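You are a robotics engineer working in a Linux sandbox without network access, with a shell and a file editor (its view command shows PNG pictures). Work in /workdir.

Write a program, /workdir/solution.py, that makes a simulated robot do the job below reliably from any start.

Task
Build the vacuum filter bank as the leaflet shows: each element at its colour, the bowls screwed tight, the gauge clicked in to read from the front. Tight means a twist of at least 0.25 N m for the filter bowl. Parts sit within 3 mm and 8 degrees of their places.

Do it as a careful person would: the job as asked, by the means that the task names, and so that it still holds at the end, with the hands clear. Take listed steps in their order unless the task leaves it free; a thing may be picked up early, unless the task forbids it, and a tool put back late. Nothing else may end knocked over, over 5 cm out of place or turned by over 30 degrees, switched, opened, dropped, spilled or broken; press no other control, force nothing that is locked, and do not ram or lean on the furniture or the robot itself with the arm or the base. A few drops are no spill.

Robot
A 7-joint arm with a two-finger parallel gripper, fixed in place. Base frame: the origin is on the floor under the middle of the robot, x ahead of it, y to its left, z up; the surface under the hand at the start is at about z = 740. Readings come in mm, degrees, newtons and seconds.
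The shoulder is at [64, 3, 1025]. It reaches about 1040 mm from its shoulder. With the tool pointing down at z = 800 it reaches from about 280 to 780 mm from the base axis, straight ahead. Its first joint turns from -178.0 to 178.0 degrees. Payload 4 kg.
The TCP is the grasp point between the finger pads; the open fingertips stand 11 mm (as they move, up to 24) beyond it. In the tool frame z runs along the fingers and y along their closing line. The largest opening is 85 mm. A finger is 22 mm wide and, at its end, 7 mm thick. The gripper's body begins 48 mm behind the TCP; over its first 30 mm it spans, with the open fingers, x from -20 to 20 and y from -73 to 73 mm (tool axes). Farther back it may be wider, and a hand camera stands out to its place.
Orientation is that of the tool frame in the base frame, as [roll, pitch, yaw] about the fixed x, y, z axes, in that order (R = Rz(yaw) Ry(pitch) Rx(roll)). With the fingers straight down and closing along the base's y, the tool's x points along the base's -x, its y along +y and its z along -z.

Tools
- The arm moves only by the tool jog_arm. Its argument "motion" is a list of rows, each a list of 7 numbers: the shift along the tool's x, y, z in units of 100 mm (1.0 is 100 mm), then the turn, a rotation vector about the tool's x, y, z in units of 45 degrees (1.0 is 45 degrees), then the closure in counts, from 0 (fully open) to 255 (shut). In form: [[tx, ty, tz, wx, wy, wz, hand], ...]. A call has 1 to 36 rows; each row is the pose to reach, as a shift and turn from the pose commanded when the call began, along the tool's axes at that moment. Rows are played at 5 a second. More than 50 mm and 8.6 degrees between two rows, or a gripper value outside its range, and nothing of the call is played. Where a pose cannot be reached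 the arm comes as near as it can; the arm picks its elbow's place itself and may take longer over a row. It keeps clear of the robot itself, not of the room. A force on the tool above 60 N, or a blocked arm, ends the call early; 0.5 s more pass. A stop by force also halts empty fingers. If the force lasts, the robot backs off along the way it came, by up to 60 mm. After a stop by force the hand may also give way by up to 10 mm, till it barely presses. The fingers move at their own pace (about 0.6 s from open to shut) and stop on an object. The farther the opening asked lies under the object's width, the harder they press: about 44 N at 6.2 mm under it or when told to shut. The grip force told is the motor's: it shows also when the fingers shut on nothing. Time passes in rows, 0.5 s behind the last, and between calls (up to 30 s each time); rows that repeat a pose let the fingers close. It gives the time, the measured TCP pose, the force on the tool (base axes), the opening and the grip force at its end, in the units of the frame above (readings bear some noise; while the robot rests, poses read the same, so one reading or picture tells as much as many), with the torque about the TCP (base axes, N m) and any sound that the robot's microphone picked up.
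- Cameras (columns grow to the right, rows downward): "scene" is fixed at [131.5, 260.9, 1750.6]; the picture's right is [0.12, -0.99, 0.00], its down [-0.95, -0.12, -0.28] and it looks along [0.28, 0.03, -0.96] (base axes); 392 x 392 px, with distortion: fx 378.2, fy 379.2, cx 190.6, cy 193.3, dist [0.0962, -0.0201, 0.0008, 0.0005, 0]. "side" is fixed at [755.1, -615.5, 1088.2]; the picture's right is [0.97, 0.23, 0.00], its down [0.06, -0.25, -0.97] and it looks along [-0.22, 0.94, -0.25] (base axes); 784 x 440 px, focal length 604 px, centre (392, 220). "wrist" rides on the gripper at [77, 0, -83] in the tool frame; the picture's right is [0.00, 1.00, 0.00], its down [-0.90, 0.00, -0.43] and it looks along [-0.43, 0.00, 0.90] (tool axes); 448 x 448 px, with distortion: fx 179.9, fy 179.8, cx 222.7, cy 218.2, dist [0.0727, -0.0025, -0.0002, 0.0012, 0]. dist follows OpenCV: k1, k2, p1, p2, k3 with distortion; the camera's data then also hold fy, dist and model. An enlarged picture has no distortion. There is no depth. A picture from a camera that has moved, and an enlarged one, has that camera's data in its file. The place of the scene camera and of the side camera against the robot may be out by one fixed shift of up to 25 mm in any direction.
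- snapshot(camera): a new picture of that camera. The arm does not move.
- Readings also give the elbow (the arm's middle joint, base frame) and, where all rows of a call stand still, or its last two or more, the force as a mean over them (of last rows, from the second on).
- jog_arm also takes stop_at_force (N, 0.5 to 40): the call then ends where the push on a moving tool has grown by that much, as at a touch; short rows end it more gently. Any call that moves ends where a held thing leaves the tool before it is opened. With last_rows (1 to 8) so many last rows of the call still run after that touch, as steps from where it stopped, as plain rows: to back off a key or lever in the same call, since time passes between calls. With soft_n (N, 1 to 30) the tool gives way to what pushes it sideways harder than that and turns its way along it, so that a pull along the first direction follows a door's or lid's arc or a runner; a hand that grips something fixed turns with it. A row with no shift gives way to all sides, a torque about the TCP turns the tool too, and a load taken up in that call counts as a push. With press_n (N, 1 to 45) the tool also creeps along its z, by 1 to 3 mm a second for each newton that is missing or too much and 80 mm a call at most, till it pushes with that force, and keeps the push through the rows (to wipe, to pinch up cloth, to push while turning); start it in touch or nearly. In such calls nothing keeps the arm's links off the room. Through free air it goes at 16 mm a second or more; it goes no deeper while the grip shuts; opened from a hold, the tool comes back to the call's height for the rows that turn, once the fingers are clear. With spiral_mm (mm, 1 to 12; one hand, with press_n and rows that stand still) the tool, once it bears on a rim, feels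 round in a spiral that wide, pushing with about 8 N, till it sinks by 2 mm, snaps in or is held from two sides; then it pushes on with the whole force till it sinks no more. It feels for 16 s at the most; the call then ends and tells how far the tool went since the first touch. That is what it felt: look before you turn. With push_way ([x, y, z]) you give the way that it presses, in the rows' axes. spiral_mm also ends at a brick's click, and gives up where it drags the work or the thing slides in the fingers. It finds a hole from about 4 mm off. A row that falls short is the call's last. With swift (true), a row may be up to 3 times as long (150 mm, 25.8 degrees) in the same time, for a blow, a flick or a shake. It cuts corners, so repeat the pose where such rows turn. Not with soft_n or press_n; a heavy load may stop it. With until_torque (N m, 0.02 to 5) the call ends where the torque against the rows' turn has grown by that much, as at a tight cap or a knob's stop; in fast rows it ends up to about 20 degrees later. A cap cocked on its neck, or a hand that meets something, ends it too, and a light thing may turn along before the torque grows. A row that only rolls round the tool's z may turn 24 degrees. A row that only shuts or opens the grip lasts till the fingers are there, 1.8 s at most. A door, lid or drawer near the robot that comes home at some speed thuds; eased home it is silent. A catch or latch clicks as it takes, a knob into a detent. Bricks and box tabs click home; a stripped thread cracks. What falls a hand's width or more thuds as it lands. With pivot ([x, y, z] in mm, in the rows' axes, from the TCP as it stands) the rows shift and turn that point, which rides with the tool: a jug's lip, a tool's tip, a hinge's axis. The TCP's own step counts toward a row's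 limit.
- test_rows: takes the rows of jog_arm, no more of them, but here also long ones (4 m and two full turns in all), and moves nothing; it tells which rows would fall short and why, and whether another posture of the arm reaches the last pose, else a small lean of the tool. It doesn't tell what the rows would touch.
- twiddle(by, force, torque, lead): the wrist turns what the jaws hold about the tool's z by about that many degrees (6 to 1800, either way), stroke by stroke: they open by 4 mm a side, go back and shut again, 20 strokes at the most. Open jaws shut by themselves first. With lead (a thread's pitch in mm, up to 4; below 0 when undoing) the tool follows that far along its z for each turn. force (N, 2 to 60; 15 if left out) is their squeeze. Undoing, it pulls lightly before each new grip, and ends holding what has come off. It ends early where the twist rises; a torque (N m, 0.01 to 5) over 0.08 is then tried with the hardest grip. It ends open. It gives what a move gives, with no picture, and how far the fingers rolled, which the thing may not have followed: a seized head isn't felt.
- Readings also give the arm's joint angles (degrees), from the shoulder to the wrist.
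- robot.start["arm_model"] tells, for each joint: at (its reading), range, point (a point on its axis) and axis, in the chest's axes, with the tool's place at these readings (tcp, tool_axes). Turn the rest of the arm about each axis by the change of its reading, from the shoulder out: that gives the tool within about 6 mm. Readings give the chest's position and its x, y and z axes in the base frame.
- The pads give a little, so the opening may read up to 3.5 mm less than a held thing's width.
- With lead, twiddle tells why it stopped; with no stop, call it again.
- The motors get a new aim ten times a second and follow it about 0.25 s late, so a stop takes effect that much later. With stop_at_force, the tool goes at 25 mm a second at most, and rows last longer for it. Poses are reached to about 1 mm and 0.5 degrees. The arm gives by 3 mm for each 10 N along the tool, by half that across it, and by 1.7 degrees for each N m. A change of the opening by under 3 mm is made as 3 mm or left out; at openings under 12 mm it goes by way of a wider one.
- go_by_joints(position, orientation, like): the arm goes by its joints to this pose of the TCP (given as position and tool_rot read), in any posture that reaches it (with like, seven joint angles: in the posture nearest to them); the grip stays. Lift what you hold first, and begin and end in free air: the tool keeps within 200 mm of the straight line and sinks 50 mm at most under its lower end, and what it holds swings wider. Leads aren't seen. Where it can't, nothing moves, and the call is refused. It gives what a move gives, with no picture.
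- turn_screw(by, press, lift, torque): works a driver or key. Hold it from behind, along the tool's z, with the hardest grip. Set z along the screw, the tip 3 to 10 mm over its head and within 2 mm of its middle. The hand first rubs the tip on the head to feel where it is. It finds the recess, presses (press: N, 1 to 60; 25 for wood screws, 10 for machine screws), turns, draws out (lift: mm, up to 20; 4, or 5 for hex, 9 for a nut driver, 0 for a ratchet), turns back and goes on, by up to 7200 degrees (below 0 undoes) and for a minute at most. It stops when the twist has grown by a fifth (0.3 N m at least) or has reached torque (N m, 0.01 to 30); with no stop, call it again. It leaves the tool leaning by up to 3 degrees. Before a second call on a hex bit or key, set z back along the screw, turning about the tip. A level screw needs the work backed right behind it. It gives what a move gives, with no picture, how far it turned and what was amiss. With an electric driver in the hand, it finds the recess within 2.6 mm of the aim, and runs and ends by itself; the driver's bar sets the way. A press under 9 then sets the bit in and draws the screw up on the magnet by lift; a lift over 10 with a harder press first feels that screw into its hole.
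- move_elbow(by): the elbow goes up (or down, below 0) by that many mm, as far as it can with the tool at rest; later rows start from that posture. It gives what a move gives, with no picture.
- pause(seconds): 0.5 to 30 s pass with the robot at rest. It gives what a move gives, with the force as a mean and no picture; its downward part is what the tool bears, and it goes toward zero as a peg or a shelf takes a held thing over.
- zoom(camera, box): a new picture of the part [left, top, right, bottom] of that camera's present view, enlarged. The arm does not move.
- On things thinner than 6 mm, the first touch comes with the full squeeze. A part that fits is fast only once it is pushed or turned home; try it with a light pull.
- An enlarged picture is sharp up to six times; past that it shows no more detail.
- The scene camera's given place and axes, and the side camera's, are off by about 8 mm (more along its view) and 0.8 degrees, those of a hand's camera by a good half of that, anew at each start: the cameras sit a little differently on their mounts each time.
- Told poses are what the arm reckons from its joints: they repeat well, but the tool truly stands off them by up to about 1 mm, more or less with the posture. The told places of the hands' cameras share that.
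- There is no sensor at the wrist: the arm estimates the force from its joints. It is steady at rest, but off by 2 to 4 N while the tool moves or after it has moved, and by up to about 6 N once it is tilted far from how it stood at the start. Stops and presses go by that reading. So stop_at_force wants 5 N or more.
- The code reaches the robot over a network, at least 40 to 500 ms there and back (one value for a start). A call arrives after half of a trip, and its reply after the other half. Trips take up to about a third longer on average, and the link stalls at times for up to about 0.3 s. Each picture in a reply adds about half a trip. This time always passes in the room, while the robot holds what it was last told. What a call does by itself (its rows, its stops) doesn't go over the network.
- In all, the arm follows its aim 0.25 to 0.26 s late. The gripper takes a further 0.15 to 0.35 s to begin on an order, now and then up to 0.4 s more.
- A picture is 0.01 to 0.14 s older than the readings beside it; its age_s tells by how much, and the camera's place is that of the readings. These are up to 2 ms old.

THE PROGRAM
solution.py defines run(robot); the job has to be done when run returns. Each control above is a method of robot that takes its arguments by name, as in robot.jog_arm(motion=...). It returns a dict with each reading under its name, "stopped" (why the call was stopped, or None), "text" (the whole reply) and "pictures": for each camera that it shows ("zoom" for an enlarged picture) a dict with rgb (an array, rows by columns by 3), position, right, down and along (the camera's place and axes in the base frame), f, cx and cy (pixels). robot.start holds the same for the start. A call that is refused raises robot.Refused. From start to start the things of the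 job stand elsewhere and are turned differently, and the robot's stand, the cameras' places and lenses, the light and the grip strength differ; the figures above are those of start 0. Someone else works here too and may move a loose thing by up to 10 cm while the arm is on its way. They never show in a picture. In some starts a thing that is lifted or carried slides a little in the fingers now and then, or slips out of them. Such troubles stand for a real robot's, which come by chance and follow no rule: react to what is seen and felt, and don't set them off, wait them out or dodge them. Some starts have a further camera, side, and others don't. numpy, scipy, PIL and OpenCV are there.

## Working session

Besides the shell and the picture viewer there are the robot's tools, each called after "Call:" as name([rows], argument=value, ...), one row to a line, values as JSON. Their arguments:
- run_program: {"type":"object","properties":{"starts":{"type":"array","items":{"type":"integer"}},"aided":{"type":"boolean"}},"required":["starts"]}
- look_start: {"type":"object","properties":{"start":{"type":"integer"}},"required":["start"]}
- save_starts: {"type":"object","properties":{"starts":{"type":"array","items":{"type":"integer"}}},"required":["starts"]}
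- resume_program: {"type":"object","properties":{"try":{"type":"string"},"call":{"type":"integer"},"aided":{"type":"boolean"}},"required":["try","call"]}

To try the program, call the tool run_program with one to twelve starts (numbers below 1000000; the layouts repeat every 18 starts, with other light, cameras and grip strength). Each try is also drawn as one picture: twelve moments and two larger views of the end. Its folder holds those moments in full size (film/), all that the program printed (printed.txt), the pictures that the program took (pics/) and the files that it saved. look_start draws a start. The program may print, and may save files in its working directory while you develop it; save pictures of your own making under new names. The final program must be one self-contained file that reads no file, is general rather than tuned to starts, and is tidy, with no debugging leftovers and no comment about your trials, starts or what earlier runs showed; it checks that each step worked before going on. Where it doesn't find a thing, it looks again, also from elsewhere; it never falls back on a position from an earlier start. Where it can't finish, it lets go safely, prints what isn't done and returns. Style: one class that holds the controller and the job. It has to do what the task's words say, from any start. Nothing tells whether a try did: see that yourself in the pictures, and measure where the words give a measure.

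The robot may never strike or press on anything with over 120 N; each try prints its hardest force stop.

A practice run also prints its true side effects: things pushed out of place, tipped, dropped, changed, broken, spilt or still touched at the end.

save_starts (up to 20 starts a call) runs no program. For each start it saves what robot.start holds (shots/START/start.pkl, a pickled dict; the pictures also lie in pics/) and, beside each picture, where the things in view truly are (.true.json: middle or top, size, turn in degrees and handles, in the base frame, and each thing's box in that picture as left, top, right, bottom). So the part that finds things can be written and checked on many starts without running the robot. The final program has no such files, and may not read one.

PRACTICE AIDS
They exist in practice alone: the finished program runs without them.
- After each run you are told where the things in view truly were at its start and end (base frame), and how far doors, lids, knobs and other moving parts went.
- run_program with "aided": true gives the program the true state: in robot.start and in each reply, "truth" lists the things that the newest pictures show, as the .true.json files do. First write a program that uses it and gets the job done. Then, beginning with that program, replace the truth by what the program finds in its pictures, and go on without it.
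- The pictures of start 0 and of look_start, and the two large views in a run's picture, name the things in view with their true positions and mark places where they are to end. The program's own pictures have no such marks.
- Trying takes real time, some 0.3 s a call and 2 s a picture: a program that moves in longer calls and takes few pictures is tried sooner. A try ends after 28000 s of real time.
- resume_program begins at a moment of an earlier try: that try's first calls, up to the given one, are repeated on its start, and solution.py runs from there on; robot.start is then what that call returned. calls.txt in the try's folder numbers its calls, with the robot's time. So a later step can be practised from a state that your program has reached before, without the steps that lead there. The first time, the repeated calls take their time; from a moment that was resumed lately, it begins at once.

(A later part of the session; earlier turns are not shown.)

```bash
cd /workdir && cat src/90_run.py devlog.py devrun.py rep.py t2.py lg
```

```text
    # ------------------------------------------------------------ the whole job

    def fitted(self, kind, station):
        return next((part for part in self.parts if part.placed and part.kind is kind and part.station == station), None)

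    def open_seats(self):
        """The seats still to fill, as (kind, station), in the leaflet's order."""
        return [(kind, station) for kind in KINDS for station in ([SOCKET] if kind is GAUGE else range(len(STATIONS)))
                if not self.fitted(kind, station)]

    def candidates(self, kind, station):
        """The loose parts that suit a seat, the handiest first."""
        return sorted((part for part in self.parts if not part.placed and part.kind is kind and part.station in (None, station)),
                      key=lambda part: (part.mishaps, part.pose[2, 2] < 0.99))

    def seek(self, kind, station):
        """A loose part for a seat, or None if it turns out to be filled.

        What has gone astray is looked for first; if that does not help, all loose things are looked for anew.
        """
        if self.astray is not None or not self.candidates(kind, station):
            self.survey()
        if not self.candidates(kind, station) and not self.fitted(kind, station):
            self.parts, self.boards, self.fittings = [part for part in self.parts if part.placed], [], []
            self.thorough = True
            self.survey()
            self.thorough = False
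        if self.fitted(kind, station):
            return None
        if not self.candidates(kind, station):
            raise RuntimeError(f"no {kind.name} is to be seen")
        return self.candidates(kind, station)[0]

    def fetch(self, kind, station):
        """Get a part for a seat into the hand, along its axis; one that lies or is far off is set up first."""
        part = self.held
        if part and (part.mishaps > 1 or not part.grip.direct or not any(part is p for p in self.candidates(kind, station))):
            self.set_down()
        part = self.held
        for _ in range(4):
            part = part or self.seek(kind, station)
            if self.held or not part:
                return
            part.mishaps += 1
            self.pick(part, seat_of(kind, station))
            part.mishaps = 0
            if not part.grip.direct:
                part = self.set_down()
        if not self.held:
            raise RuntimeError(f"the {kind.name} does not come to stand within reach")

    def install(self, kind, station):
        if self.manifold_lost:
            self.regain_manifold()
        self.fetch(kind, station)
        part = self.held
        if not part:
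            return
        part.mishaps += 1
        fitter = self.fit_ring if kind is RING else self.fit_bowl if kind is BOWL else self.fit_gauge if kind is GAUGE else self.fit_loosely
        if not fitter(self.line_up(station), station):
            self.forget(part)
            raise RuntimeError(f"the {kind.name} is not home")

    def recover(self):
        """After a step has failed: draw the hand back, and straighten the arm where it could not reach."""
        cramped = "out of reach" in self.reply["text"]
        if self.around is not None:
            opening, self.around = self.around, None
            self.set_jaws(opening)
            self.play(pace([self.tool, self.tool @ shift(z=-60.0)], 12.0))
        rise = CARRY_Z - apply(self.tool, self.bulk()[:, :3])[:, 2].min()
        if rise > 1.0:
            self.play(pace([self.tool, within_reach(self.arm, shift(z=rise) @ self.tool)], 12.0))
        if cramped:
            self.unfold()

    def persist(self, step, *arguments, tries=1):
        """Try a step; each time it fails, say why and get ready to try again.  Tells whether it worked."""
        for _ in range(tries):
            try:
                step(*arguments)
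                return True
            except (RuntimeError, self.robot.Refused) as trouble:
                print(f"trouble: {trouble}")
            try:
                self.recover()
            except (RuntimeError, self.robot.Refused) as trouble:
                print(f"trouble in backing off: {trouble}")
        return False

    def review(self):
        """Look over the finished bank; what is not at its seat counts as not done."""
        for part in [part for part in self.parts if part.placed and part.kind in (BOWL, GAUGE)]:
            for lean in ((0, -20), (25, -10), (-25, -10)):
                view = self.look(middle_of(part.kind, part.pose), HOLD_VIEW, 220.0, lean)
                self.track_manifold(view)
                T = self.measure(part, view)
                if T is not None and part.kind is GAUGE:
                    T = read_dial(T, view)
                if T is not None and abs(heading((inverse(self.manifold) @ T)[:3, 0])) < 8.0:
                    break
            else:
                self.forget(part)

    def build(self):
        """Do the job; gives the seats that are left open."""
        for step in (self.unfold, self.locate_manifold, self.calibrate_camera, self.calibrate_jaws, self.locate_leaflet):
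            if not self.persist(step, tries=3):
                return self.open_seats()
        self.survey()
        failures = collections.Counter()
        while self.open_seats():
            kind = self.open_seats()[0][0]
            station = min((station for other, station in self.open_seats() if other is kind),
                          key=lambda station: failures[kind.name, station] // 3)
            if failures[kind.name, station] >= PATIENCE:
                return self.open_seats()
            self.persist(self.install, kind, station)
            failures[kind.name, station] += 1
        self.persist(self.review)
        return self.open_seats()

    def finish(self):
        """Put down what the hand still holds, and take it clear of the work."""
        if self.held and not self.persist(self.set_down) and self.held:
            self.persist(self.drop_off)
        self.persist(lambda: self.move(within_reach(self.arm, shift(z=max(SAFE_Z - 100.0 - self.tool[2, 3], 1.0)) @ self.tool)))

    def drop_off(self):
        """Let the held part down on whatever is under it."""
        self.feel(shift(z=TABLE_Z - self.tool[2, 3]) @ self.tool, 6.0, 3.0)
        self.let_go()


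def run(robot):
    builder = FilterBankBuilder(robot)
    undone = builder.build()
    builder.finish()
    for kind, station in undone:
        print(f"not done: the {kind.name}" + ("" if kind is GAUGE else f" of station {station + 1}"))
    if not undone:
        print("the filter bank is built")
import pickle, time, traceback
def P(T): return '%s %s'%(np.round(T[:3,3],1).tolist(), np.round(twist_of(T)[1],1).tolist())
class Budget(BaseException): pass
LOG=None
BUDGET=1900
F=FilterBankBuilder
class Dev(F):
    troubles=0; qlimit=55
    def __init__(self,robot):
        self.shots=[]; self.tag="start"; self.cks=[]; super().__init__(Counting(robot))
    def say(self,*a):
        global LOG
        LOG=LOG or open('log.txt','w'); print('[%4.0f c%d #%d]'%(self.reply['time'],self.robot.n,len(self.shots)-1),*a,file=LOG,flush=True)
    def view_of(self,pic):
        v=self.last=super().view_of(pic); v.n=len(self.shots); q=dict(pic); q['rgb']=cv2.imencode('.png',np.asarray(pic['rgb'],np.uint8))[1]
        self.shots.append(dict(pic=q,told=self.tool@inverse(self.jaws),mount=self.mount,seat=self.camera_seat,width=self.width,tag=self.tag,manifold=self.manifold,boards=list(self.boards),parts=[(p.kind.name,p.pose,p.placed) for p in self.parts],held=self.held and (self.held.kind.name,self.held.in_hand))); return v
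    def note(self,reply):
        r=super().note(reply)
        extra=[l for l in reply['text'].split('\n') if l.split(':')[0] not in ('time','position','tool_rot','force','ft_torque','gripper_width','gripper_force','joint angles','elbow','chest position','chest axes','mean force',"joints allow a turn about the tool's z of",'truth')]
        if (r or extra) and reply['time']>0: self.say('   !',reply['position'],'F',reply['force'],'w',reply['gripper_width'],(' | '.join(extra) or r).replace('the force on the tool changed by as much as was asked','TOUCH').replace("; the commanded pose now lies on the row's line, as far along as the tool got",'')[:260])
        if reply['time']>BUDGET: raise Budget()
        return r
    def move(self,*way,**k):
        try: super().move(*way,**k)
        finally:
            q=np.array(self.reply['joint angles']); s=stance(self.arm,self.tool)
            if abs(wrap(q[0]-s[0]))>self.qlimit: self.say('   q',q.round().astype(int).tolist(),s.round().astype(int).tolist())
    def unfold(self):
        self.say('unfold'); super().unfold()
    def calibrate_camera(self):
        self.tag='cal'; super().calibrate_camera(); self.say('seat',P(self.camera_seat),'manifold',P(self.manifold))
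    def locate_leaflet(self):
        self.tag='leaf'; s=super().locate_leaflet(); self.say('leaflet',s,[(T[:2,3].round(),round(heading(T[:3,0]))) for _,T in self.leaflet])
    def survey(self):
        self.tag='survey'; super().survey(); self.say('survey: boards',[(s is RING_STANDS,T[:2,3].round()) for s,T in self.fittings],'lacking',[self.lacking(k) for k in KINDS])
    def examine(self,kind,middle):
        self.tag='examine'; p=super().examine(kind,middle); self.tag='survey'
        self.say('examine',kind.name,middle.round(),'->',p and (middle_of(kind,p.pose).round(1).tolist(),'tilt',round(angle_between(p.pose[:3,2],UP),1),round(float(p.support),2),p.station,p.placed,p.dial_read and round(heading(p.pose[:3,0]),1)))
        return p
    def dump(self):
        pickle.dump(dict(shots=self.shots,seat=self.camera_seat,manifold=self.manifold,told_mount=self.mount@inverse(self.camera_seat),labels=self.labels,boards=self.boards,leaflet=self.leaflet,fittings=self.fittings),open('shots.pkl','wb'))
    def plan_grip(self,part,seat):
        t=time.process_time(); g=super().plan_grip(part,seat); self.say('grip',part.kind.name,'at',part.pose[:3,3].round(),'stance',stance(self.arm,part.pose@g.pose).round().astype(int).tolist(),'lean',g.lean,'w',g.width,g.direct,'%.1fs'%(time.process_time()-t)); return g
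    def confirm(self,part,view):
        self.shots[-1]['tag']='confirm'; T=part.pose
        try: super().confirm(part,view)
        finally: self.say('confirm',round(edge_support(part.kind.shape,part.pose,view,self.blockers(part)(view),.5),2),(middle_of(part.kind,part.pose)-middle_of(part.kind,T)).round(1).tolist())
    def check_hold(self,view):
        self.shots[-1]['tag']='hold'; T=self.held.in_hand; s=super().check_hold(view); N=self.held.in_hand; self.shots[-1]['hold']=(self.held.kind.name,N)
        self.say('hold',round(s,2),'foot moved',(N[:3,3]-T[:3,3]).round(2).tolist(),'y',middle_of(self.held.kind,N)[1].round(2),'swing',twist_of(N@inverse(T))[1].round(1).tolist(),'w',self.width,self.reply['gripper_force']); return s
    def note_hold(self,part,grip):
        T=inverse(self.tool)@part.pose; super().note_hold(part,grip); self.shots[-1]['tag']='ref'; self.shots[-1]['hold']=(part.kind.name,part.in_hand); self.say('ref moved',round(edge_support(part.kind.shape,self.last.tool@part.in_hand,self.last,self.blockers(part)(self.last),.5),2),(middle_of(part.kind,part.in_hand)-middle_of(part.kind,T)).round(2).tolist(),'w',self.width,self.reply['gripper_force'])
    def track_manifold(self,view):
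        T=self.manifold; s=super().track_manifold(view); self.say('track',round(s,2),P(inverse(T)@self.manifold)); return s
    def calibrate_jaws(self):
        self.tag='jaws'; super().calibrate_jaws(); self.say('jaws',self.jaws[1,3].round(2))
    def state(self,tag):
        r=self.reply; self.say(tag,'p',r['position'],'rot',r['tool_rot'],'F',r['force'],'T',r['ft_torque'],'w',r['gripper_width'],r['gripper_force'],'q',np.round(r['joint angles']).astype(int).tolist())
    def measure(self,part,view):
        kind, blockers = part.kind, self.in_view(view, but=part) + [(MANIFOLD, self.manifold)] * (part.kind is RING)
        home=self.manifold@seat_of(kind,part.station); T=super().measure(part,view)
        if self.shots[-1]['tag']!='hold': self.shots[-1]['tag']='measure'
        Q=T if T is not None else fit(kind.shape, home, [view], (0.3, 0.3, 3, 2, 2, 0.01), (1.5, 1, 0.7, 0.5), lambda _: blockers)
        self.say('measure',kind.name,part.station,T is not None,round(edge_support(kind.shape,Q,view,blockers,.5),2),P(inverse(home)@Q)); return T
    def lower(self,tool):
        n=self.robot.n
        try: super().lower(tool)
        finally: self.say('lower',self.held and self.held.kind.name,'calls',self.robot.n-n,'at',(inverse(tool)@self.tool)[:3,3].round(1).tolist())
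    def twist(self,bowl,by,step):
        t0=self.reply['ft_torque'][2]; r=super().twist(bowl,by,step); self.state('twist by %.0f step %.0f -> %.1f %s T0 %.2f'%(by,step,r[0],r[1],t0)); return r
    def screw_down(self,bowl):
        r=super().screw_down(bowl); self.say('screwed',r); return r
    def set_down(self):
        self.say('set_down',self.held.kind.name); return super().set_down()
    def install(self,kind,station):
        self.say('== install',kind.name,station); super().install(kind,station)
    def persist(self,step,*a,**k):
        name=getattr(step,'__name__','')
        if name=='install' and a[0].name not in self.cks: self.cks.append(a[0].name); checkpoint(self,a[0].name)
        def logged(*a):
            try: step(*a)
            except (RuntimeError,self.robot.Refused) as e: self.say('!! TROUBLE in',name,':',str(e)[:200]); self.troubles+=1; raise
        return super().persist(logged,*a,**k)
CONST={id(v):k for k,v in dict(RING=RING,TUBE=TUBE,ELEMENT=ELEMENT,BOWL=BOWL,GAUGE=GAUGE,MANIFOLD=MANIFOLD,BOARD=BOARD,RING_STANDS=RING_STANDS,GAUGE_BLOCK=GAUGE_BLOCK,LEAFLET=LEAFLET,TABLE=TABLE,COLUMN_AND_MAST=COLUMN_AND_MAST).items()}
class Pk(pickle.Pickler):
    def persistent_id(self,o): return CONST.get(id(o))
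class Upk(pickle.Unpickler):
    def persistent_load(self,k): return globals()[k]
class Counting:
    def __init__(self,robot,n=0): self.r=robot; self.n=n; self.start=robot.start; self.Refused=robot.Refused
    def __getattr__(self,k):
        def f(**a):
            self.n+=1; return getattr(self.r,k)(**a)
        return f
def checkpoint(d,tag=''):
    Pk(open('ck_%d.pkl'%d.robot.n,'wb')).dump({k:v for k,v in vars(d).items() if k not in ('robot','shots','last')}); d.say('checkpoint',d.robot.n,tag)
def restore(robot,run,n):
    d=Dev.__new__(Dev); vars(d).update(Upk(open('/workdir/runs/%s/ck_%d.pkl'%(run,n),'rb')).load()); d.robot=Counting(robot,n); d.shots=[]
    return d
def run(robot):
    import builtins
    cv2.setNumThreads(1)
    t=time.process_time(); real=builtins.print
    d=restore(robot,*RESUME) if RESUME else Dev(robot)
    globals()['print']=lambda *a,**k: real(*a,**k) if k else d.say('print:',*a)
    undone='cut'
    try:
        if RESUME:
            keep=Dev.persist; skip=[5]
            def persist(self,step,*a,**k):
                if skip[0]: skip[0]-=1; return True
                return keep(self,step,*a,**k)
            Dev.persist=persist
        undone=[(k.name,s) for k,s in d.build()]; d.finish()
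    except Budget: pass
    except Exception: real(traceback.format_exc()[-700:])
    import resource
    real('UNDONE',undone,len(d.open_seats()),'troubles',d.troubles,'cpu %.0f'%(time.process_time()-t),'MB',resource.getrusage(resource.RUSAGE_SELF).ru_maxrss//1024)
    d.dump()
RESUME=None
exec(open('/workdir/t2.py').read())
exec(open('/workdir/truth.py').read())
import time
def fake(D,V,n,s=10):
    b=FilterBankBuilder(Record(start=start(s),Refused=Exception)); sh=V[n].shot
    b.manifold=sh['manifold']; b.labels=D['labels']; b.boards=[(BOARD,T) for _,T in sh['boards']]; b.fittings=D['fittings'][:len(b.boards)]; b.leaflet=[(LEAFLET,T) for _,T in D['leaflet']]
    b.parts=[Record(kind=KN[k],pose=T,placed=p,station=None,support=.7,dial_read=False,mishaps=0) for k,T,p in sh['parts']]
    b.mount=sh['mount']; b.n=n
    def look(*a,**k): b.n+=1; return V[b.n-1]
    b.look=look
    return b
exec(open('/workdir/dev.py').read())
KN={k.name:k for k in (RING,TUBE,ELEMENT,BOWL,GAUGE)}
class Lazy:
    def __init__(s,D): s.D=D; s.c={}; s.tags=[x['tag'] for x in D['shots']]
    def __len__(s): return len(s.tags)
    def __getitem__(s,n):
        if isinstance(n,slice): return [s[k] for k in range(*n.indices(len(s)))]
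        if n not in s.c:
            if len(s.c)>25: s.c.pop(next(iter(s.c)))
            D=s.D; x=D['shots'][n]; pic=dict(x['pic'])
            if np.ndim(pic['rgb'])<3: pic['rgb']=cv2.imdecode(pic['rgb'],1)
            v=make_view(pic,told_camera(pic)@D['seat']); v.told=told_camera(pic); v.tag=x['tag']; v.tool=v.camera@inverse(x['mount']) if n>8 else v.told@inverse(D['told_mount']); v.hand=(hand_shape(x['width']),v.tool); v.shot=x; v.n=n; s.c[n]=v
        return s.c[n]
def load(R):
    if not R.startswith('runs'): R=glob.glob('/workdir/runs/'+R)[-1]
    D=pickle.load(open(R+'/shots.pkl','rb'))
    D['fittings']=[(RING_STANDS if len(s.cylinders)>2 else GAUGE_BLOCK,T) for s,T in D.get('fittings',[])]
    return D,Lazy(D)
#!/bin/bash
# lg RUN from to
awk -v a=$2 -v b=$3 '{t=substr($0,2,4)+0; if (t>=a && t<=b) print}' /workdir/runs/$1/log.txt | grep -v "print:\|twist by" | cut -c1-${4:-210}
```

```bash
cd /workdir && ./lg 041_start18 480 760 200 | head -80; cat runs/041_start18/printed.txt | tail -5
```

```text
[ 481 c193 #69] hold 0.39 foot moved [-0.0, -0.01, -0.23] y -0.02 swing [0.0, -0.0, -0.0] w 14.8 26.9
[ 481 c193 #69] track 0.81 [-0.1, 0.0, -0.2] [0.0, -0.0, 0.1]
[ 487 c196 #69]    ! [541.3, 196.4, 836.3] F [-1.5, 0.7, -0.5] w 14.8 stopped in row 14: TOUCH
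[ 487 c196 #69] lower core tube calls 3 at [0.1, -0.0, -0.8]
[ 491 c199 #70] track 0.85 [0.1, -0.1, -0.1] [0.0, -0.0, -0.0]
[ 491 c199 #70] measure core tube 2 True 0.72 [0.1, -0.0, 0.0] [0.3, -0.2, 0.0]
[ 491 c199 #70] checkpoint 199 filter element
[ 491 c199 #70] == install filter element 0
[ 491 c199 #70] grip filter element at [408. 395. 748.] stance [49, 526, 792, 0, 0, 5] lean 0 w 32.9 True 0.1s
[ 496 c201 #71] confirm 0.78 [-0.5, 0.9, -0.0]
[ 504 c205 #72] ref moved 0.61 [-0.15, -0.04, 0.18] w 32.8 26.7
[ 512 c208 #73] hold 0.54 foot moved [-0.0, 0.08, 0.15] y -0.04 swing [-0.0, 0.0, -0.0] w 32.8 26.6
[ 512 c208 #73] track 0.9 [-0.0, -0.1, 0.1] [-0.0, -0.0, -0.2]
[ 512 c208 #73] measure core tube 0 True 0.49 [-0.0, 0.1, 1.6] [-0.2, 1.0, -0.0]
[ 519 c211 #73]    ! [440.2, 311.3, 879.9] F [-1.9, -0.3, -1.1] w 32.8 stopped in row 5: TOUCH
[ 522 c213 #73]    ! [440.7, 311.6, 880.0] F [-0.7, -0.4, -0.2] w 32.8 stopped in row 6: TOUCH
[ 524 c215 #73]    ! [440.3, 311.1, 880.0] F [-1.3, -1.9, -1.0] w 32.8 stopped in row 5: TOUCH
[ 532 c217 #73]    ! [438.3, 312.2, 830.2] F [-1.6, -0.9, -1.0] w 32.8 stopped in row 31: TOUCH
[ 532 c217 #73] lower filter element calls 9 at [-1.4, 1.0, -0.6]
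[ 536 c220 #74] track 0.88 [-0.3, -0.0, 0.0] [-0.0, 0.0, 0.1]
[ 536 c220 #74] measure filter element 0 True 0.76 [-0.2, -0.2, 1.8] [0.7, 0.6, -0.0]
[ 536 c220 #74] == install filter element 1
[ 536 c220 #74] grip filter element at [251. 577. 748.] stance [72, 608, 792, 0, 0, -2] lean 0 w 32.9 True 0.1s
[ 541 c222 #75] confirm 0.83 [-0.8, 0.6, -0.0]
[ 550 c226 #76] ref moved 0.63 [0.52, -0.15, -0.11] w 32.8 26.9
[ 559 c229 #77] hold 0.58 foot moved [-0.0, 0.16, 0.91] y 0.14 swing [0.0, -0.0, -0.0] w 32.8 26.4
[ 559 c229 #77] track 0.88 [0.2, 0.2, 0.3] [0.0, -0.0, -0.1]
[ 559 c229 #77] measure core tube 1 True 0.66 [-0.2, -0.0, 1.3] [0.4, 0.6, -0.0]
[ 571 c232 #77]    ! [490.4, 254.2, 829.2] F [-1.4, -0.8, -1.4] w 32.8 stopped in row 32: TOUCH
[ 571 c232 #77] lower filter element calls 3 at [-0.2, -0.4, 0.5]
[ 575 c235 #78] track 0.84 [0.1, 0.2, -0.1] [-0.0, 0.0, 0.1]
[ 575 c235 #78] measure filter element 1 True 0.8 [-0.0, -0.0, 0.7] [0.6, 0.9, -0.0]
[ 575 c235 #78] == install filter element 2
[ 575 c235 #78] grip filter element at [324. 493. 748.] stance [62, 559, 792, 0, 0, -7] lean 0 w 32.9 True 0.1s
[ 581 c237 #79] confirm 0.82 [-0.8, 0.7, -0.0]
[ 589 c241 #80] ref moved 0.65 [0.55, 0.13, 0.04] w 32.5 26.8
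[ 596 c244 #81] hold 0.53 foot moved [-1.22, -0.07, 1.85] y -0.06 swing [0.0, 0.6, -0.0] w 32.5 26.6
[ 596 c244 #81] track 0.86 [-0.0, -0.2, 0.1] [0.0, -0.0, 0.1]
[ 596 c244 #81] measure core tube 2 False 0.77 [0.1, 0.1, -2.2] [-0.3, 1.2, -0.0]
[ 596 c244 #81] !! TROUBLE in install : the core tube is not on its spigot
[ 596 c244 #81] == install core tube 2
[ 596 c244 #81] set_down filter element
[ 602 c246 #82] hold 0.75 foot moved [-0.0, 0.07, -0.02] y 0.0 swing [0.0, -0.0, -0.0] w 32.5 26.5
[ 620 c255 #84] examine filter element [331. 460. 769.] -> ([332.3, 460.9, 769.0], 'tilt', 0.0, 0.78, 2, False, False)
[ 660 c273 #93] examine core tube [270. 592. 756.] -> None
[ 680 c281 #97] examine core tube [782. 239. 748.] -> None
[ 690 c285 #99] examine core tube [ 703. -160.  756.] -> None
[ 721 c295 #104] survey: boards [(True, array([267., 437.])), (False, array([705.,  -1.]))] lacking [0, 1, 0, 0, 0]
[ 747 c305 #109] examine core tube [410. 280. 760.] -> None
[ 756 c309 #111] examine core tube [713.  14. 756.] -> None
UNDONE [('core tube', 2), ('filter element', 2), ('filter bowl', 0), ('filter bowl', 1), ('filter bowl', 2), ('vacuum gauge', 3)] 6 troubles 8 cpu 267 MB 184
```

```bash
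cd /workdir && ./lg 041_start31 760 900 200 | head -60; cat show.py; cat dev.py | head -60
```

```text
[ 762 c302 #97]    ! [470.5, 441.5, 879.2] F [-1.4, 0.9, 3.7] w 32.0 stopped in row 8: TOUCH
[ 767 c305 #97]    ! [470.5, 443.4, 879.1] F [-1.0, 1.6, 0.7] w 32.0 stopped in row 9: TOUCH
[ 777 c308 #97] lower filter element calls 12 at [-0.7, 0.5, 3.2]
[ 781 c311 #98] track 0.88 [-0.2, 0.0, 0.2] [-0.0, 0.0, 0.1]
[ 781 c311 #98] measure filter element 1 True 0.78 [-0.1, -0.1, 1.2] [1.5, 2.2, -0.0]
[ 781 c311 #98] == install filter element 2
[ 781 c311 #98] survey: boards [(True, array([233., 614.])), (False, array([661., 162.]))] lacking [0, 0, 0, 0, 0]
[ 781 c311 #98] grip filter element at [289. 670. 748.] stance [71, 708, 792, 0, 0, -5] lean 0 w 32.9 True 0.1s
[ 787 c313 #99] confirm 0.82 [-0.1, 0.1, -0.0]
[ 796 c317 #100] ref moved 0.68 [0.27, -0.56, -0.34] w 32.4 28.2
[ 804 c320 #101] hold 0.52 foot moved [-0.0, 0.04, 0.03] y 0.04 swing [-0.0, 0.0, 0.0] w 32.4 27.7
[ 804 c320 #101] track 0.87 [-0.1, 0.2, -0.1] [0.0, -0.0, 0.0]
[ 804 c320 #101] measure core tube 2 True 0.73 [0.1, 0.2, -1.0] [-0.3, 0.7, -0.0]
[ 812 c323 #101]    ! [522.8, 389.0, 879.5] F [-0.8, 1.6, 2.1] w 32.4 stopped in row 7: TOUCH
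[ 820 c325 #101] lower filter element calls 5 at [-0.7, 0.3, -0.4]
[ 824 c328 #102] track 0.82 [0.1, 0.1, -0.1] [-0.0, 0.0, 0.1]
[ 824 c328 #102] measure filter element 2 False 0.67 [0.2, 0.1, 2.3] [0.2, -0.6, 0.0]
[ 824 c328 #102] !! TROUBLE in install : the filter element is not home
[ 826 c329 #102] == install filter element 2
[ 842 c335 #105] examine filter element [378. 487. 764.] -> None
[ 887 c351 #113] examine filter element [431. 546. 764.] -> None
[ 892 c353 #114] examine filter element [ 81. 623. 764.] -> None
# show.py RUN cols n n n...   overlays what was known at the next shot
exec(open('/workdir/t2.py').read())
D,V=load(sys.argv[1]); ims=[]
for a in sys.argv[3:]:
    n=int(a.rstrip('r')); v=V[n]; s=V[min(n+1,len(V)-1)].shot; items=[]
    if not a.endswith('r'):
        items=[(KN[k].shape,T) for k,T,_ in s['parts']]+D.get('leaflet',[])
        if s['manifold'] is not None: items.append((MANIFOLD,s['manifold']))
    im=overlay(v,items,1); cv2.putText(im,'%d %s'%(n,v.tag),(4,16),0,0.55,(255,255,0),2); ims.append(im)
save('/workdir/v/a.png',ims,int(sys.argv[2]))
import pickle,glob,sys
from scipy.optimize import least_squares
open('/tmp/all.py','w').write(''.join(open(f).read() for f in sorted(glob.glob('/workdir/src/[0-9]*.py'))))
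exec(compile(open('/tmp/all.py').read(),'/tmp/all.py','exec'))
def overlay(view,items,scale=2):
    im=cv2.resize(np.clip(view.rgb*(150/np.percentile(view.rgb,85)),0,255).astype(np.uint8),None,fx=scale,fy=scale,interpolation=cv2.INTER_CUBIC)
    for shape,T in items:
        P,Tn,vis=outline(shape,apply(inverse(T),view.camera[:3,3]))
        for u in project(view,apply(T,P[vis])):
            if np.abs(u).max()<5000: cv2.circle(im,tuple(int(round(x)) for x in (u+0.5)*scale-0.5),1,(255,0,255),-1)
    return im
def save(path,ims,cols):
    h=max(i.shape[0] for i in ims); w=max(i.shape[1] for i in ims); rows=(len(ims)+cols-1)//cols
    W=np.zeros((h*rows,w*cols,3),np.uint8)
    for k,i in enumerate(ims): W[h*(k//cols):h*(k//cols)+i.shape[0],w*(k%cols):w*(k%cols)+i.shape[1]]=i
    cv2.imwrite(path,W[...,::-1])
def dimfit(views,build,par,free,reaches,verbose=True):
    """par: dict; build(par)->list of (shape,T,view indices); camera correction in par c0..c5"""
    told=[v.told for v in views]
    def cam(p,i): return told[i]@shift(p['c0'],p['c1'],p['c2'])@turn(p['c3'],p['c4'],p['c5'])
    for reach in reaches:
        obs=[]
        for i,v in enumerate(views): v.camera=cam(par,i)
        for k,(shape,T,idx) in enumerate(build(par)):
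            for i in idx:
                v=views[i]; eye=apply(inverse(T),v.camera[:3,3]); P,Tn,vis=outline(shape,eye)
                px,n=edge_normals(v,apply(T,P),Tn@T[:3,:3].T); vis&=inside(v,px,8)
                if vis.sum()<3: continue
                ppm=v.focal[0]/np.linalg.norm(eye)
                off,w=nearest_edges(v,px[vis],n[vis],max(2,reach*ppm))
                obs.append((k,i,vis,px[vis]+off[:,None]*n[vis],n[vis],w/ppm))
        def res(x):
            p=dict(par); p.update(zip(free,x)); B=build(p); out=[]
            for k,i,vis,tg,n,w in obs:
                shape,T,_=B[k]; c=cam(p,i); P,_,_=outline(shape,apply(inverse(T),c[:3,3]))
                out.append(((project(views[i],apply(T,P[vis]),c)-tg)*n).sum(1)*w)
            return np.concatenate(out+[0.003*(x-x0)])
        x0=np.array([par[f] for f in free],float)
        r=least_squares(lambda d:res(x0+d),0*x0,loss='cauchy',f_scale=max(0.12,reach/4),max_nfev=8); par.update(zip(free,x0+np.clip(r.x,-reach,reach)))
        if verbose: print(reach,'med',np.median(np.abs(r.fun)).round(3))
    for i,v in enumerate(views): v.camera=cam(par,i)
    return par
```

```bash
cd /workdir && ./lg 041_start32 60 1400 170 | grep -v "track\|hold\|ref moved\|TOUCH\|confirm 0.[6-9]\|lower" | head -70
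```

```text
[  74 c18 #7] seat [0.7, 0.7, 1.8] [-0.3, -0.4, -0.4] manifold [472.1, 265.3, 739.8] [0.0, -0.1, -38.1]
[  76 c20 #8] jaws 0.26
[  81 c22 #9] leaflet 0.6156978459568827 [(array([599., 512.]), -64)]
[ 114 c32 #14] examine seal ring [186. 424. 759.] -> ([185.5, 425.0, 760.5], 'tilt', 0.0, 0.75, None, False, False)
[ 120 c33 #14]    q [-11, 35, -60, 127, 10, 30, 12] [55, 335, 867, 24, -9, 8]
[ 120 c34 #15] unfold
[ 131 c38 #16] examine seal ring [248. 364. 758.] -> ([245.4, 364.6, 760.5], 'tilt', 0.0, 0.76, None, False, False)
[ 142 c42 #18] examine seal ring [125. 484. 759.] -> ([125.8, 484.9, 760.5], 'tilt', 0.0, 0.82, None, False, False)
[ 157 c46 #20] examine core tube [356. 211. 763.] -> ([351.3, 211.3, 765.0], 'tilt', 0.0, 0.66, None, False, False)
[ 166 c50 #22] examine core tube [186. 500. 771.] -> ([185.8, 500.0, 773.0], 'tilt', 0.0, 0.68, None, False, False)
[ 178 c54 #24] examine core tube [703.  59. 756.] -> ([698.9, 61.4, 760.0], 'tilt', 89.3, 0.51, None, False, False)
[ 193 c58 #26] examine filter element [305. 499. 768.] -> ([305.2, 497.8, 769.0], 'tilt', 0.0, 0.75, 2, False, False)
[ 202 c62 #28] examine filter element [260. 546. 770.] -> ([259.5, 541.0, 769.0], 'tilt', 0.0, 0.74, 1, False, False)
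[ 212 c66 #30] examine filter element [376. 443. 769.] -> ([375.7, 441.1, 769.0], 'tilt', 0.0, 0.73, 0, False, False)
[ 231 c70 #32] examine filter bowl [766.  15. 779.] -> ([768.3, 12.3, 782.2], 'tilt', 0.0, 0.61, None, False, False)
[ 241 c74 #34] examine filter bowl [650. 129. 778.] -> ([648.4, 132.5, 782.2], 'tilt', 0.0, 0.6, None, False, False)
[ 267 c78 #36] examine vacuum gauge [634.  -4. 764.] -> ([633.8, -1.7, 769.0], 'tilt', 0.0, 0.74, None, False, -42.9)
[ 307 c86 #40] examine filter bowl [291. 631. 768.] -> None
[ 343 c98 #46] examine filter bowl [637.  56. 773.] -> None
[ 366 c104 #49] survey: boards [(True, array([233., 472.])), (False, array([670.,  33.]))] lacking [0, 0, 0, 1, 0]
[ 366 c104 #49] checkpoint 104 seal ring
[ 366 c104 #49] == install seal ring 0
[ 366 c104 #49] grip seal ring at [186. 425. 758.] stance [78, 449, 778, -31, 7, -12] lean 0.0 w 9.0 True 0.3s
[ 419 c126 #54] measure seal ring 0 True 0.63 [0.1, -0.0, 1.1] [0.6, 0.6, -0.0]
[ 419 c126 #54] == install seal ring 1
[ 419 c126 #54] grip seal ring at [245. 365. 758.] stance [68, 407, 778, -32, 0, 1] lean 0.0 w 9.0 True 0.3s
[ 468 c149 #59] measure seal ring 1 True 0.77 [0.3, 0.0, -0.1] [-0.5, 0.4, 0.0]
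[ 468 c149 #59] == install seal ring 2
[ 468 c149 #59] grip seal ring at [126. 485. 758.] stance [86, 499, 778, -30, 11, -20] lean 0.0 w 9.0 True 0.2s
[ 520 c172 #64] measure seal ring 2 True 0.81 [-0.0, 0.2, -0.2] [0.1, -0.0, -0.0]
[ 520 c172 #64] checkpoint 172 core tube
[ 520 c172 #64] == install core tube 0
[ 520 c172 #64] grip core tube at [351. 211. 740.] stance [36, 360, 791, 0, 0, 1] lean 0 w 16.0 True 0.3s
[ 558 c190 #69] measure core tube 0 True 0.62 [-0.0, 0.0, 0.4] [-0.0, 0.5, -0.0]
[ 558 c190 #69] == install core tube 1
[ 558 c190 #69] grip core tube at [186. 500. 748.] stance [76, 516, 799, 0, 0, -3] lean 0 w 16.0 True 0.2s
[ 596 c207 #74] measure core tube 1 True 0.73 [0.1, 0.1, 0.5] [0.3, 0.9, -0.0]
[ 596 c207 #74] == install core tube 2
[ 596 c207 #74] grip core tube at [674.  56. 760.] stance [5, 629, 782, 2, -16, -173] lean 75 w 16.0 False 1.8s
[ 602 c209 #75] confirm 0.15 [0.0, 0.0, 0.0]
[ 602 c209 #75] !! TROUBLE in install : the core tube is not where it was
[ 604 c210 #75] == install core tube 2
[ 618 c217 #78] examine core tube [664.  59. 753.] -> None
[ 626 c221 #80] examine core tube [692.  78. 755.] -> ([679.4, 77.8, 757.6], 'tilt', 89.0, 0.54, None, False, False)
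[ 663 c231 #85] examine filter bowl [129. 483. 783.] -> None
[ 678 c232 #85]    q [-4, 26, -46, 125, -12, 35, 34] [55, 335, 887, 24, -9, 8]
[ 682 c235 #87] examine filter bowl [248. 366. 778.] -> None
[ 690 c237 #88] examine filter bowl [742. 256. 765.] -> None
[ 720 c245 #92] examine filter bowl [291. 631. 769.] -> None
[ 727 c249 #94] examine filter bowl [126. 486. 780.] -> None
[ 768 c261 #100] examine filter bowl [637.  56. 772.] -> None
[ 780 c262 #100]    q [10, 30, -48, 120, -6, 35, 25] [66, 368, 886, 23, -9, 7]
[ 784 c265 #102] examine filter bowl [187. 426. 777.] -> None
[ 791 c266 #102]    q [-9, 28, -55, 125, -4, 34, 26] [55, 334, 892, 23, -9, 8]
[ 791 c267 #103] unfold
[ 801 c271 #104] examine filter bowl [245. 365. 782.] -> None
[ 818 c277 #107] survey: boards [(True, array([233., 472.])), (False, array([670.,  33.]))] lacking [0, 0, 0, 1, 0]
[ 818 c277 #107] !! TROUBLE in install : no way to take the core tube
[ 818 c277 #107] == install core tube 2
[ 818 c277 #107] !! TROUBLE in install : no way to take the core tube
[ 818 c277 #107] == install core tube 2
[ 818 c277 #107] !! TROUBLE in install : no way to take the core tube
[ 818 c277 #107] == install core tube 2
[ 818 c277 #107] !! TROUBLE in install : no way to take the core tube
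[ 818 c277 #107] == install core tube 2
[ 818 c277 #107] !! TROUBLE in install : no way to take the core tube
[ 818 c277 #107] == install core tube 2
[ 818 c277 #107] !! TROUBLE in install : no way to take the core tube
[ 818 c277 #107] == install core tube 2
[ 818 c277 #107] !! TROUBLE in install : no way to take the core tube
```

```bash
cd /workdir && ./lg 041_start30 60 1900 170 | grep -v "track\|ref moved\|TOUCH\|confirm 0.[6-9]\|lower\|hold 0.[4-9]" | head -80
```

```text
[  75 c18 #7] seat [-1.6, -0.5, -0.3] [-0.1, 0.2, -0.1] manifold [421.5, 289.5, 739.6] [0.1, 0.0, -38.0]
[  78 c20 #8] jaws -0.04
[  82 c22 #9] leaflet 0.5604076646213791 [(array([566., 498.]), -44)]
[ 119 c32 #14] examine seal ring [150. 461. 763.] -> ([149.3, 461.1, 760.5], 'tilt', 0.0, 0.87, None, False, False)
[ 129 c36 #16] examine seal ring [ 90. 521. 761.] -> ([89.2, 521.3, 760.5], 'tilt', 0.0, 0.9, None, False, False)
[ 135 c37 #16]    q [-1, 36, -57, 125, 8, 30, 13] [62, 350, 865, 24, -9, 8]
[ 135 c38 #17] unfold
[ 147 c42 #18] examine seal ring [210. 401. 759.] -> ([209.7, 401.2, 760.5], 'tilt', 0.0, 0.9, None, False, False)
[ 159 c46 #20] examine core tube [224. 486. 772.] -> ([223.7, 486.1, 773.0], 'tilt', 0.0, 0.63, None, False, False)
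[ 169 c50 #22] examine core tube [424. 497. 763.] -> ([424.7, 496.2, 765.0], 'tilt', 0.0, 0.66, None, False, False)
[ 185 c54 #24] examine filter element [157. 640. 769.] -> ([157.4, 640.1, 769.0], 'tilt', 0.0, 0.73, 1, False, False)
[ 194 c58 #26] examine filter element [253. 565. 768.] -> ([252.7, 564.4, 769.0], 'tilt', 0.0, 0.74, 2, False, False)
[ 204 c62 #28] examine filter element [279. 516. 773.] -> ([281.2, 516.3, 769.0], 'tilt', 0.0, 0.71, 0, False, False)
[ 226 c66 #30] examine filter bowl [673. 108. 785.] -> ([673.8, 108.3, 782.2], 'tilt', 0.0, 0.6, None, False, False)
[ 237 c70 #32] examine filter bowl [617. 166. 780.] -> ([613.4, 168.6, 782.2], 'tilt', 0.0, 0.6, None, False, False)
[ 247 c74 #34] examine filter bowl [731.  51. 781.] -> ([733.8, 48.2, 782.2], 'tilt', 0.0, 0.65, None, False, False)
[ 272 c78 #36] examine vacuum gauge [599.  33. 764.] -> ([599.6, 34.3, 768.5], 'tilt', 0.0, 0.81, None, False, -43.7)
[ 295 c86 #40] examine core tube [414. 706. 762.] -> None
[ 300 c88 #41] examine core tube [429. 654. 748.] -> None
[ 304 c90 #42] examine core tube [336. 403. 755.] -> None
[ 345 c104 #49] survey: boards [(True, array([196., 508.])), (False, array([634.,  69.]))] lacking [0, 1, 0, 0, 0]
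[ 345 c104 #49] checkpoint 104 seal ring
[ 345 c104 #49] == install seal ring 0
[ 345 c104 #49] grip seal ring at [149. 461. 758.] stance [83, 479, 778, -30, 10, -18] lean 0.0 w 9.0 True 0.2s
[ 397 c126 #54] measure seal ring 0 True 0.54 [-0.4, -0.3, -0.8] [1.4, 0.3, 0.0]
[ 397 c126 #54] == install seal ring 1
[ 397 c126 #54] grip seal ring at [ 89. 521. 758.] stance [83, 528, 778, 31, 6, 11] lean 0.0 w 9.0 True 0.2s
[ 445 c147 #59] measure seal ring 1 True 0.54 [0.3, -0.1, -1.1] [-1.6, 0.7, -0.0]
[ 445 c147 #59] == install seal ring 2
[ 445 c147 #59] grip seal ring at [210. 401. 758.] stance [65, 439, 778, 30, 12, 21] lean 0.0 w 9.0 True 0.2s
[ 489 c167 #64] measure seal ring 2 True 0.51 [-0.1, -0.0, 1.7] [0.1, 0.2, -0.0]
[ 489 c167 #64] checkpoint 167 core tube
[ 489 c167 #64] == install core tube 0
[ 489 c167 #64] grip core tube at [224. 486. 748.] stance [71, 513, 799, 0, 0, 3] lean 0 w 16.0 True 0.3s
[ 514 c176 #67] hold 0.39 foot moved [-0.0, -0.08, 0.7] y -0.07 swing [-0.0, -0.0, -0.0] w 15.6 29.4
[ 529 c185 #69] measure core tube 0 True 0.62 [-0.0, 0.0, 1.1] [0.2, 0.7, -0.0]
[ 529 c185 #69] == install core tube 1
[ 529 c185 #69] grip core tube at [425. 496. 740.] stance [54, 616, 791, 0, 0, -2] lean 0 w 16.0 True 0.3s
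[ 549 c193 #71]    ! [426.9, 464.6, 917.7] F [1.4, -2.0, -0.4] w 3.1 heard: thud | stopped in row 8: the held thing left the tool; the commanded pose is now the measured 
[ 549 c193 #71] !! TROUBLE in install : the core tube has left the hand
[ 549 c193 #71] == install core tube 1
[ 560 c199 #74] examine core tube [418. 614. 750.] -> None
[ 596 c213 #81] examine core tube [413. 706. 763.] -> None
[ 605 c217 #83] examine core tube [420. 618. 747.] -> None
[ 615 c221 #85] examine core tube [404. 633. 765.] -> None
[ 660 c235 #92] survey: boards [(True, array([196., 508.])), (False, array([634.,  69.]))] lacking [0, 2, 0, 0, 0]
[ 686 c243 #96] examine core tube [314. 365. 778.] -> None
[ 692 c247 #98] examine core tube [318. 315. 759.] -> None
[ 699 c249 #99] examine core tube [416. 238. 756.] -> None
[ 706 c253 #101] examine core tube [527. 214. 778.] -> None
[ 715 c257 #103] examine core tube [484. 181. 755.] -> None
[ 725 c261 #105] examine core tube [511. 183. 756.] -> None
[ 741 c265 #107] examine filter element [157. 640. 768.] -> ([156.9, 640.1, 769.0], 'tilt', 0.0, 0.73, 1, False, False)
[ 751 c269 #109] examine filter element [252. 564. 769.] -> ([252.5, 564.4, 769.0], 'tilt', 0.0, 0.76, 2, False, False)
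[ 761 c273 #111] examine filter element [279. 516. 773.] -> ([280.9, 516.4, 769.0], 'tilt', 0.0, 0.71, 0, False, False)
[ 780 c277 #113] examine filter bowl [675. 108. 781.] -> ([673.6, 108.7, 782.2], 'tilt', 0.0, 0.6, None, False, False)
[ 794 c281 #115] examine filter bowl [148. 459. 780.] -> None
[ 801 c282 #115]    q [-14, 29, -53, 120, -4, 38, 23] [46, 365, 902, 24, -9, 7]
[ 801 c283 #116] examine filter bowl [320. 358. 796.] -> None
[ 801 c283 #116] unfold
[ 812 c287 #117] examine filter bowl [ 89. 524. 779.] -> None
[ 819 c291 #119] examine filter bowl [210. 404. 779.] -> None
[ 832 c295 #121] examine filter bowl [729.  52. 784.] -> ([733.8, 48.2, 782.2], 'tilt', 0.0, 0.65, None, False, False)
[ 842 c299 #123] examine filter bowl [493. 224. 796.] -> None
[ 865 c303 #125] examine vacuum gauge [210. 406. 764.] -> None
[ 877 c307 #127] examine vacuum gauge [599.  33. 763.] -> ([599.5, 34.2, 768.8], 'tilt', 0.0, 0.81, None, False, -43.8)
[ 889 c311 #129] examine core tube [541. 254. 756.] -> None
[ 898 c315 #131] examine core tube [545. 230. 753.] -> None
[ 910 c319 #133] examine filter bowl [615. 165. 778.] -> ([613.6, 168.5, 782.2], 'tilt', 0.0, 0.6, None, False, False)
[ 929 c327 #137] examine core tube [414. 706. 762.] -> None
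[ 933 c329 #138] examine core tube [ 83. 463. 772.] -> None
[ 939 c331 #139] examine core tube [416. 238. 755.] -> None
[ 948 c335 #141] examine core tube [417. 615. 747.] -> None
[ 969 c343 #145] examine core tube [729. 366. 748.] -> None
[ 993 c350 #148]    q [136, 57, 94, 124, -48, 52, 34] [61, 366, 886, -23, -10, -7]
[ 993 c351 #149] examine core tube [294. 350. 749.] -> None
[ 993 c351 #149] unfold
[1008 c355 #150] examine core tube [534.  11. 752.] -> None
[1015 c358 #151]    q [88, 32, 53, 123, -1, 31, -17] [30, 380, 867, -23, -10, -7]
[1015 c359 #152] examine core tube [506. 180. 756.] -> None
```

```bash
cd /workdir && python3 show.py 041_start32 4 23r 24 75r 79r 80 38r 39r 40r && cp v/a.png v/b.png && python3 show.py 041_start30 4 39r 40r 41r 73r 74r 80r 81r 83r; ls runs/041_start30 runs/041_start32; tail -30 runs/041_start32/printed.txt | cut -c1-400
```

```text
runs/041_start30:
calls.txt
ck_104.pkl
ck_167.pkl
film
film.png
log.txt
pics
printed.txt
shots.pkl
solution.py

runs/041_start32:
calls.txt
ck_104.pkl
ck_172.pkl
film
film.png
log.txt
pics
printed.txt
shots.pkl
solution.py
UNDONE [('core tube', 2), ('filter element', 0), ('filter element', 1), ('filter element', 2), ('filter bowl', 0), ('filter bowl', 1), ('filter bowl', 2), ('vacuum gauge', 3)] 8 troubles 8 cpu 288 MB 163
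```

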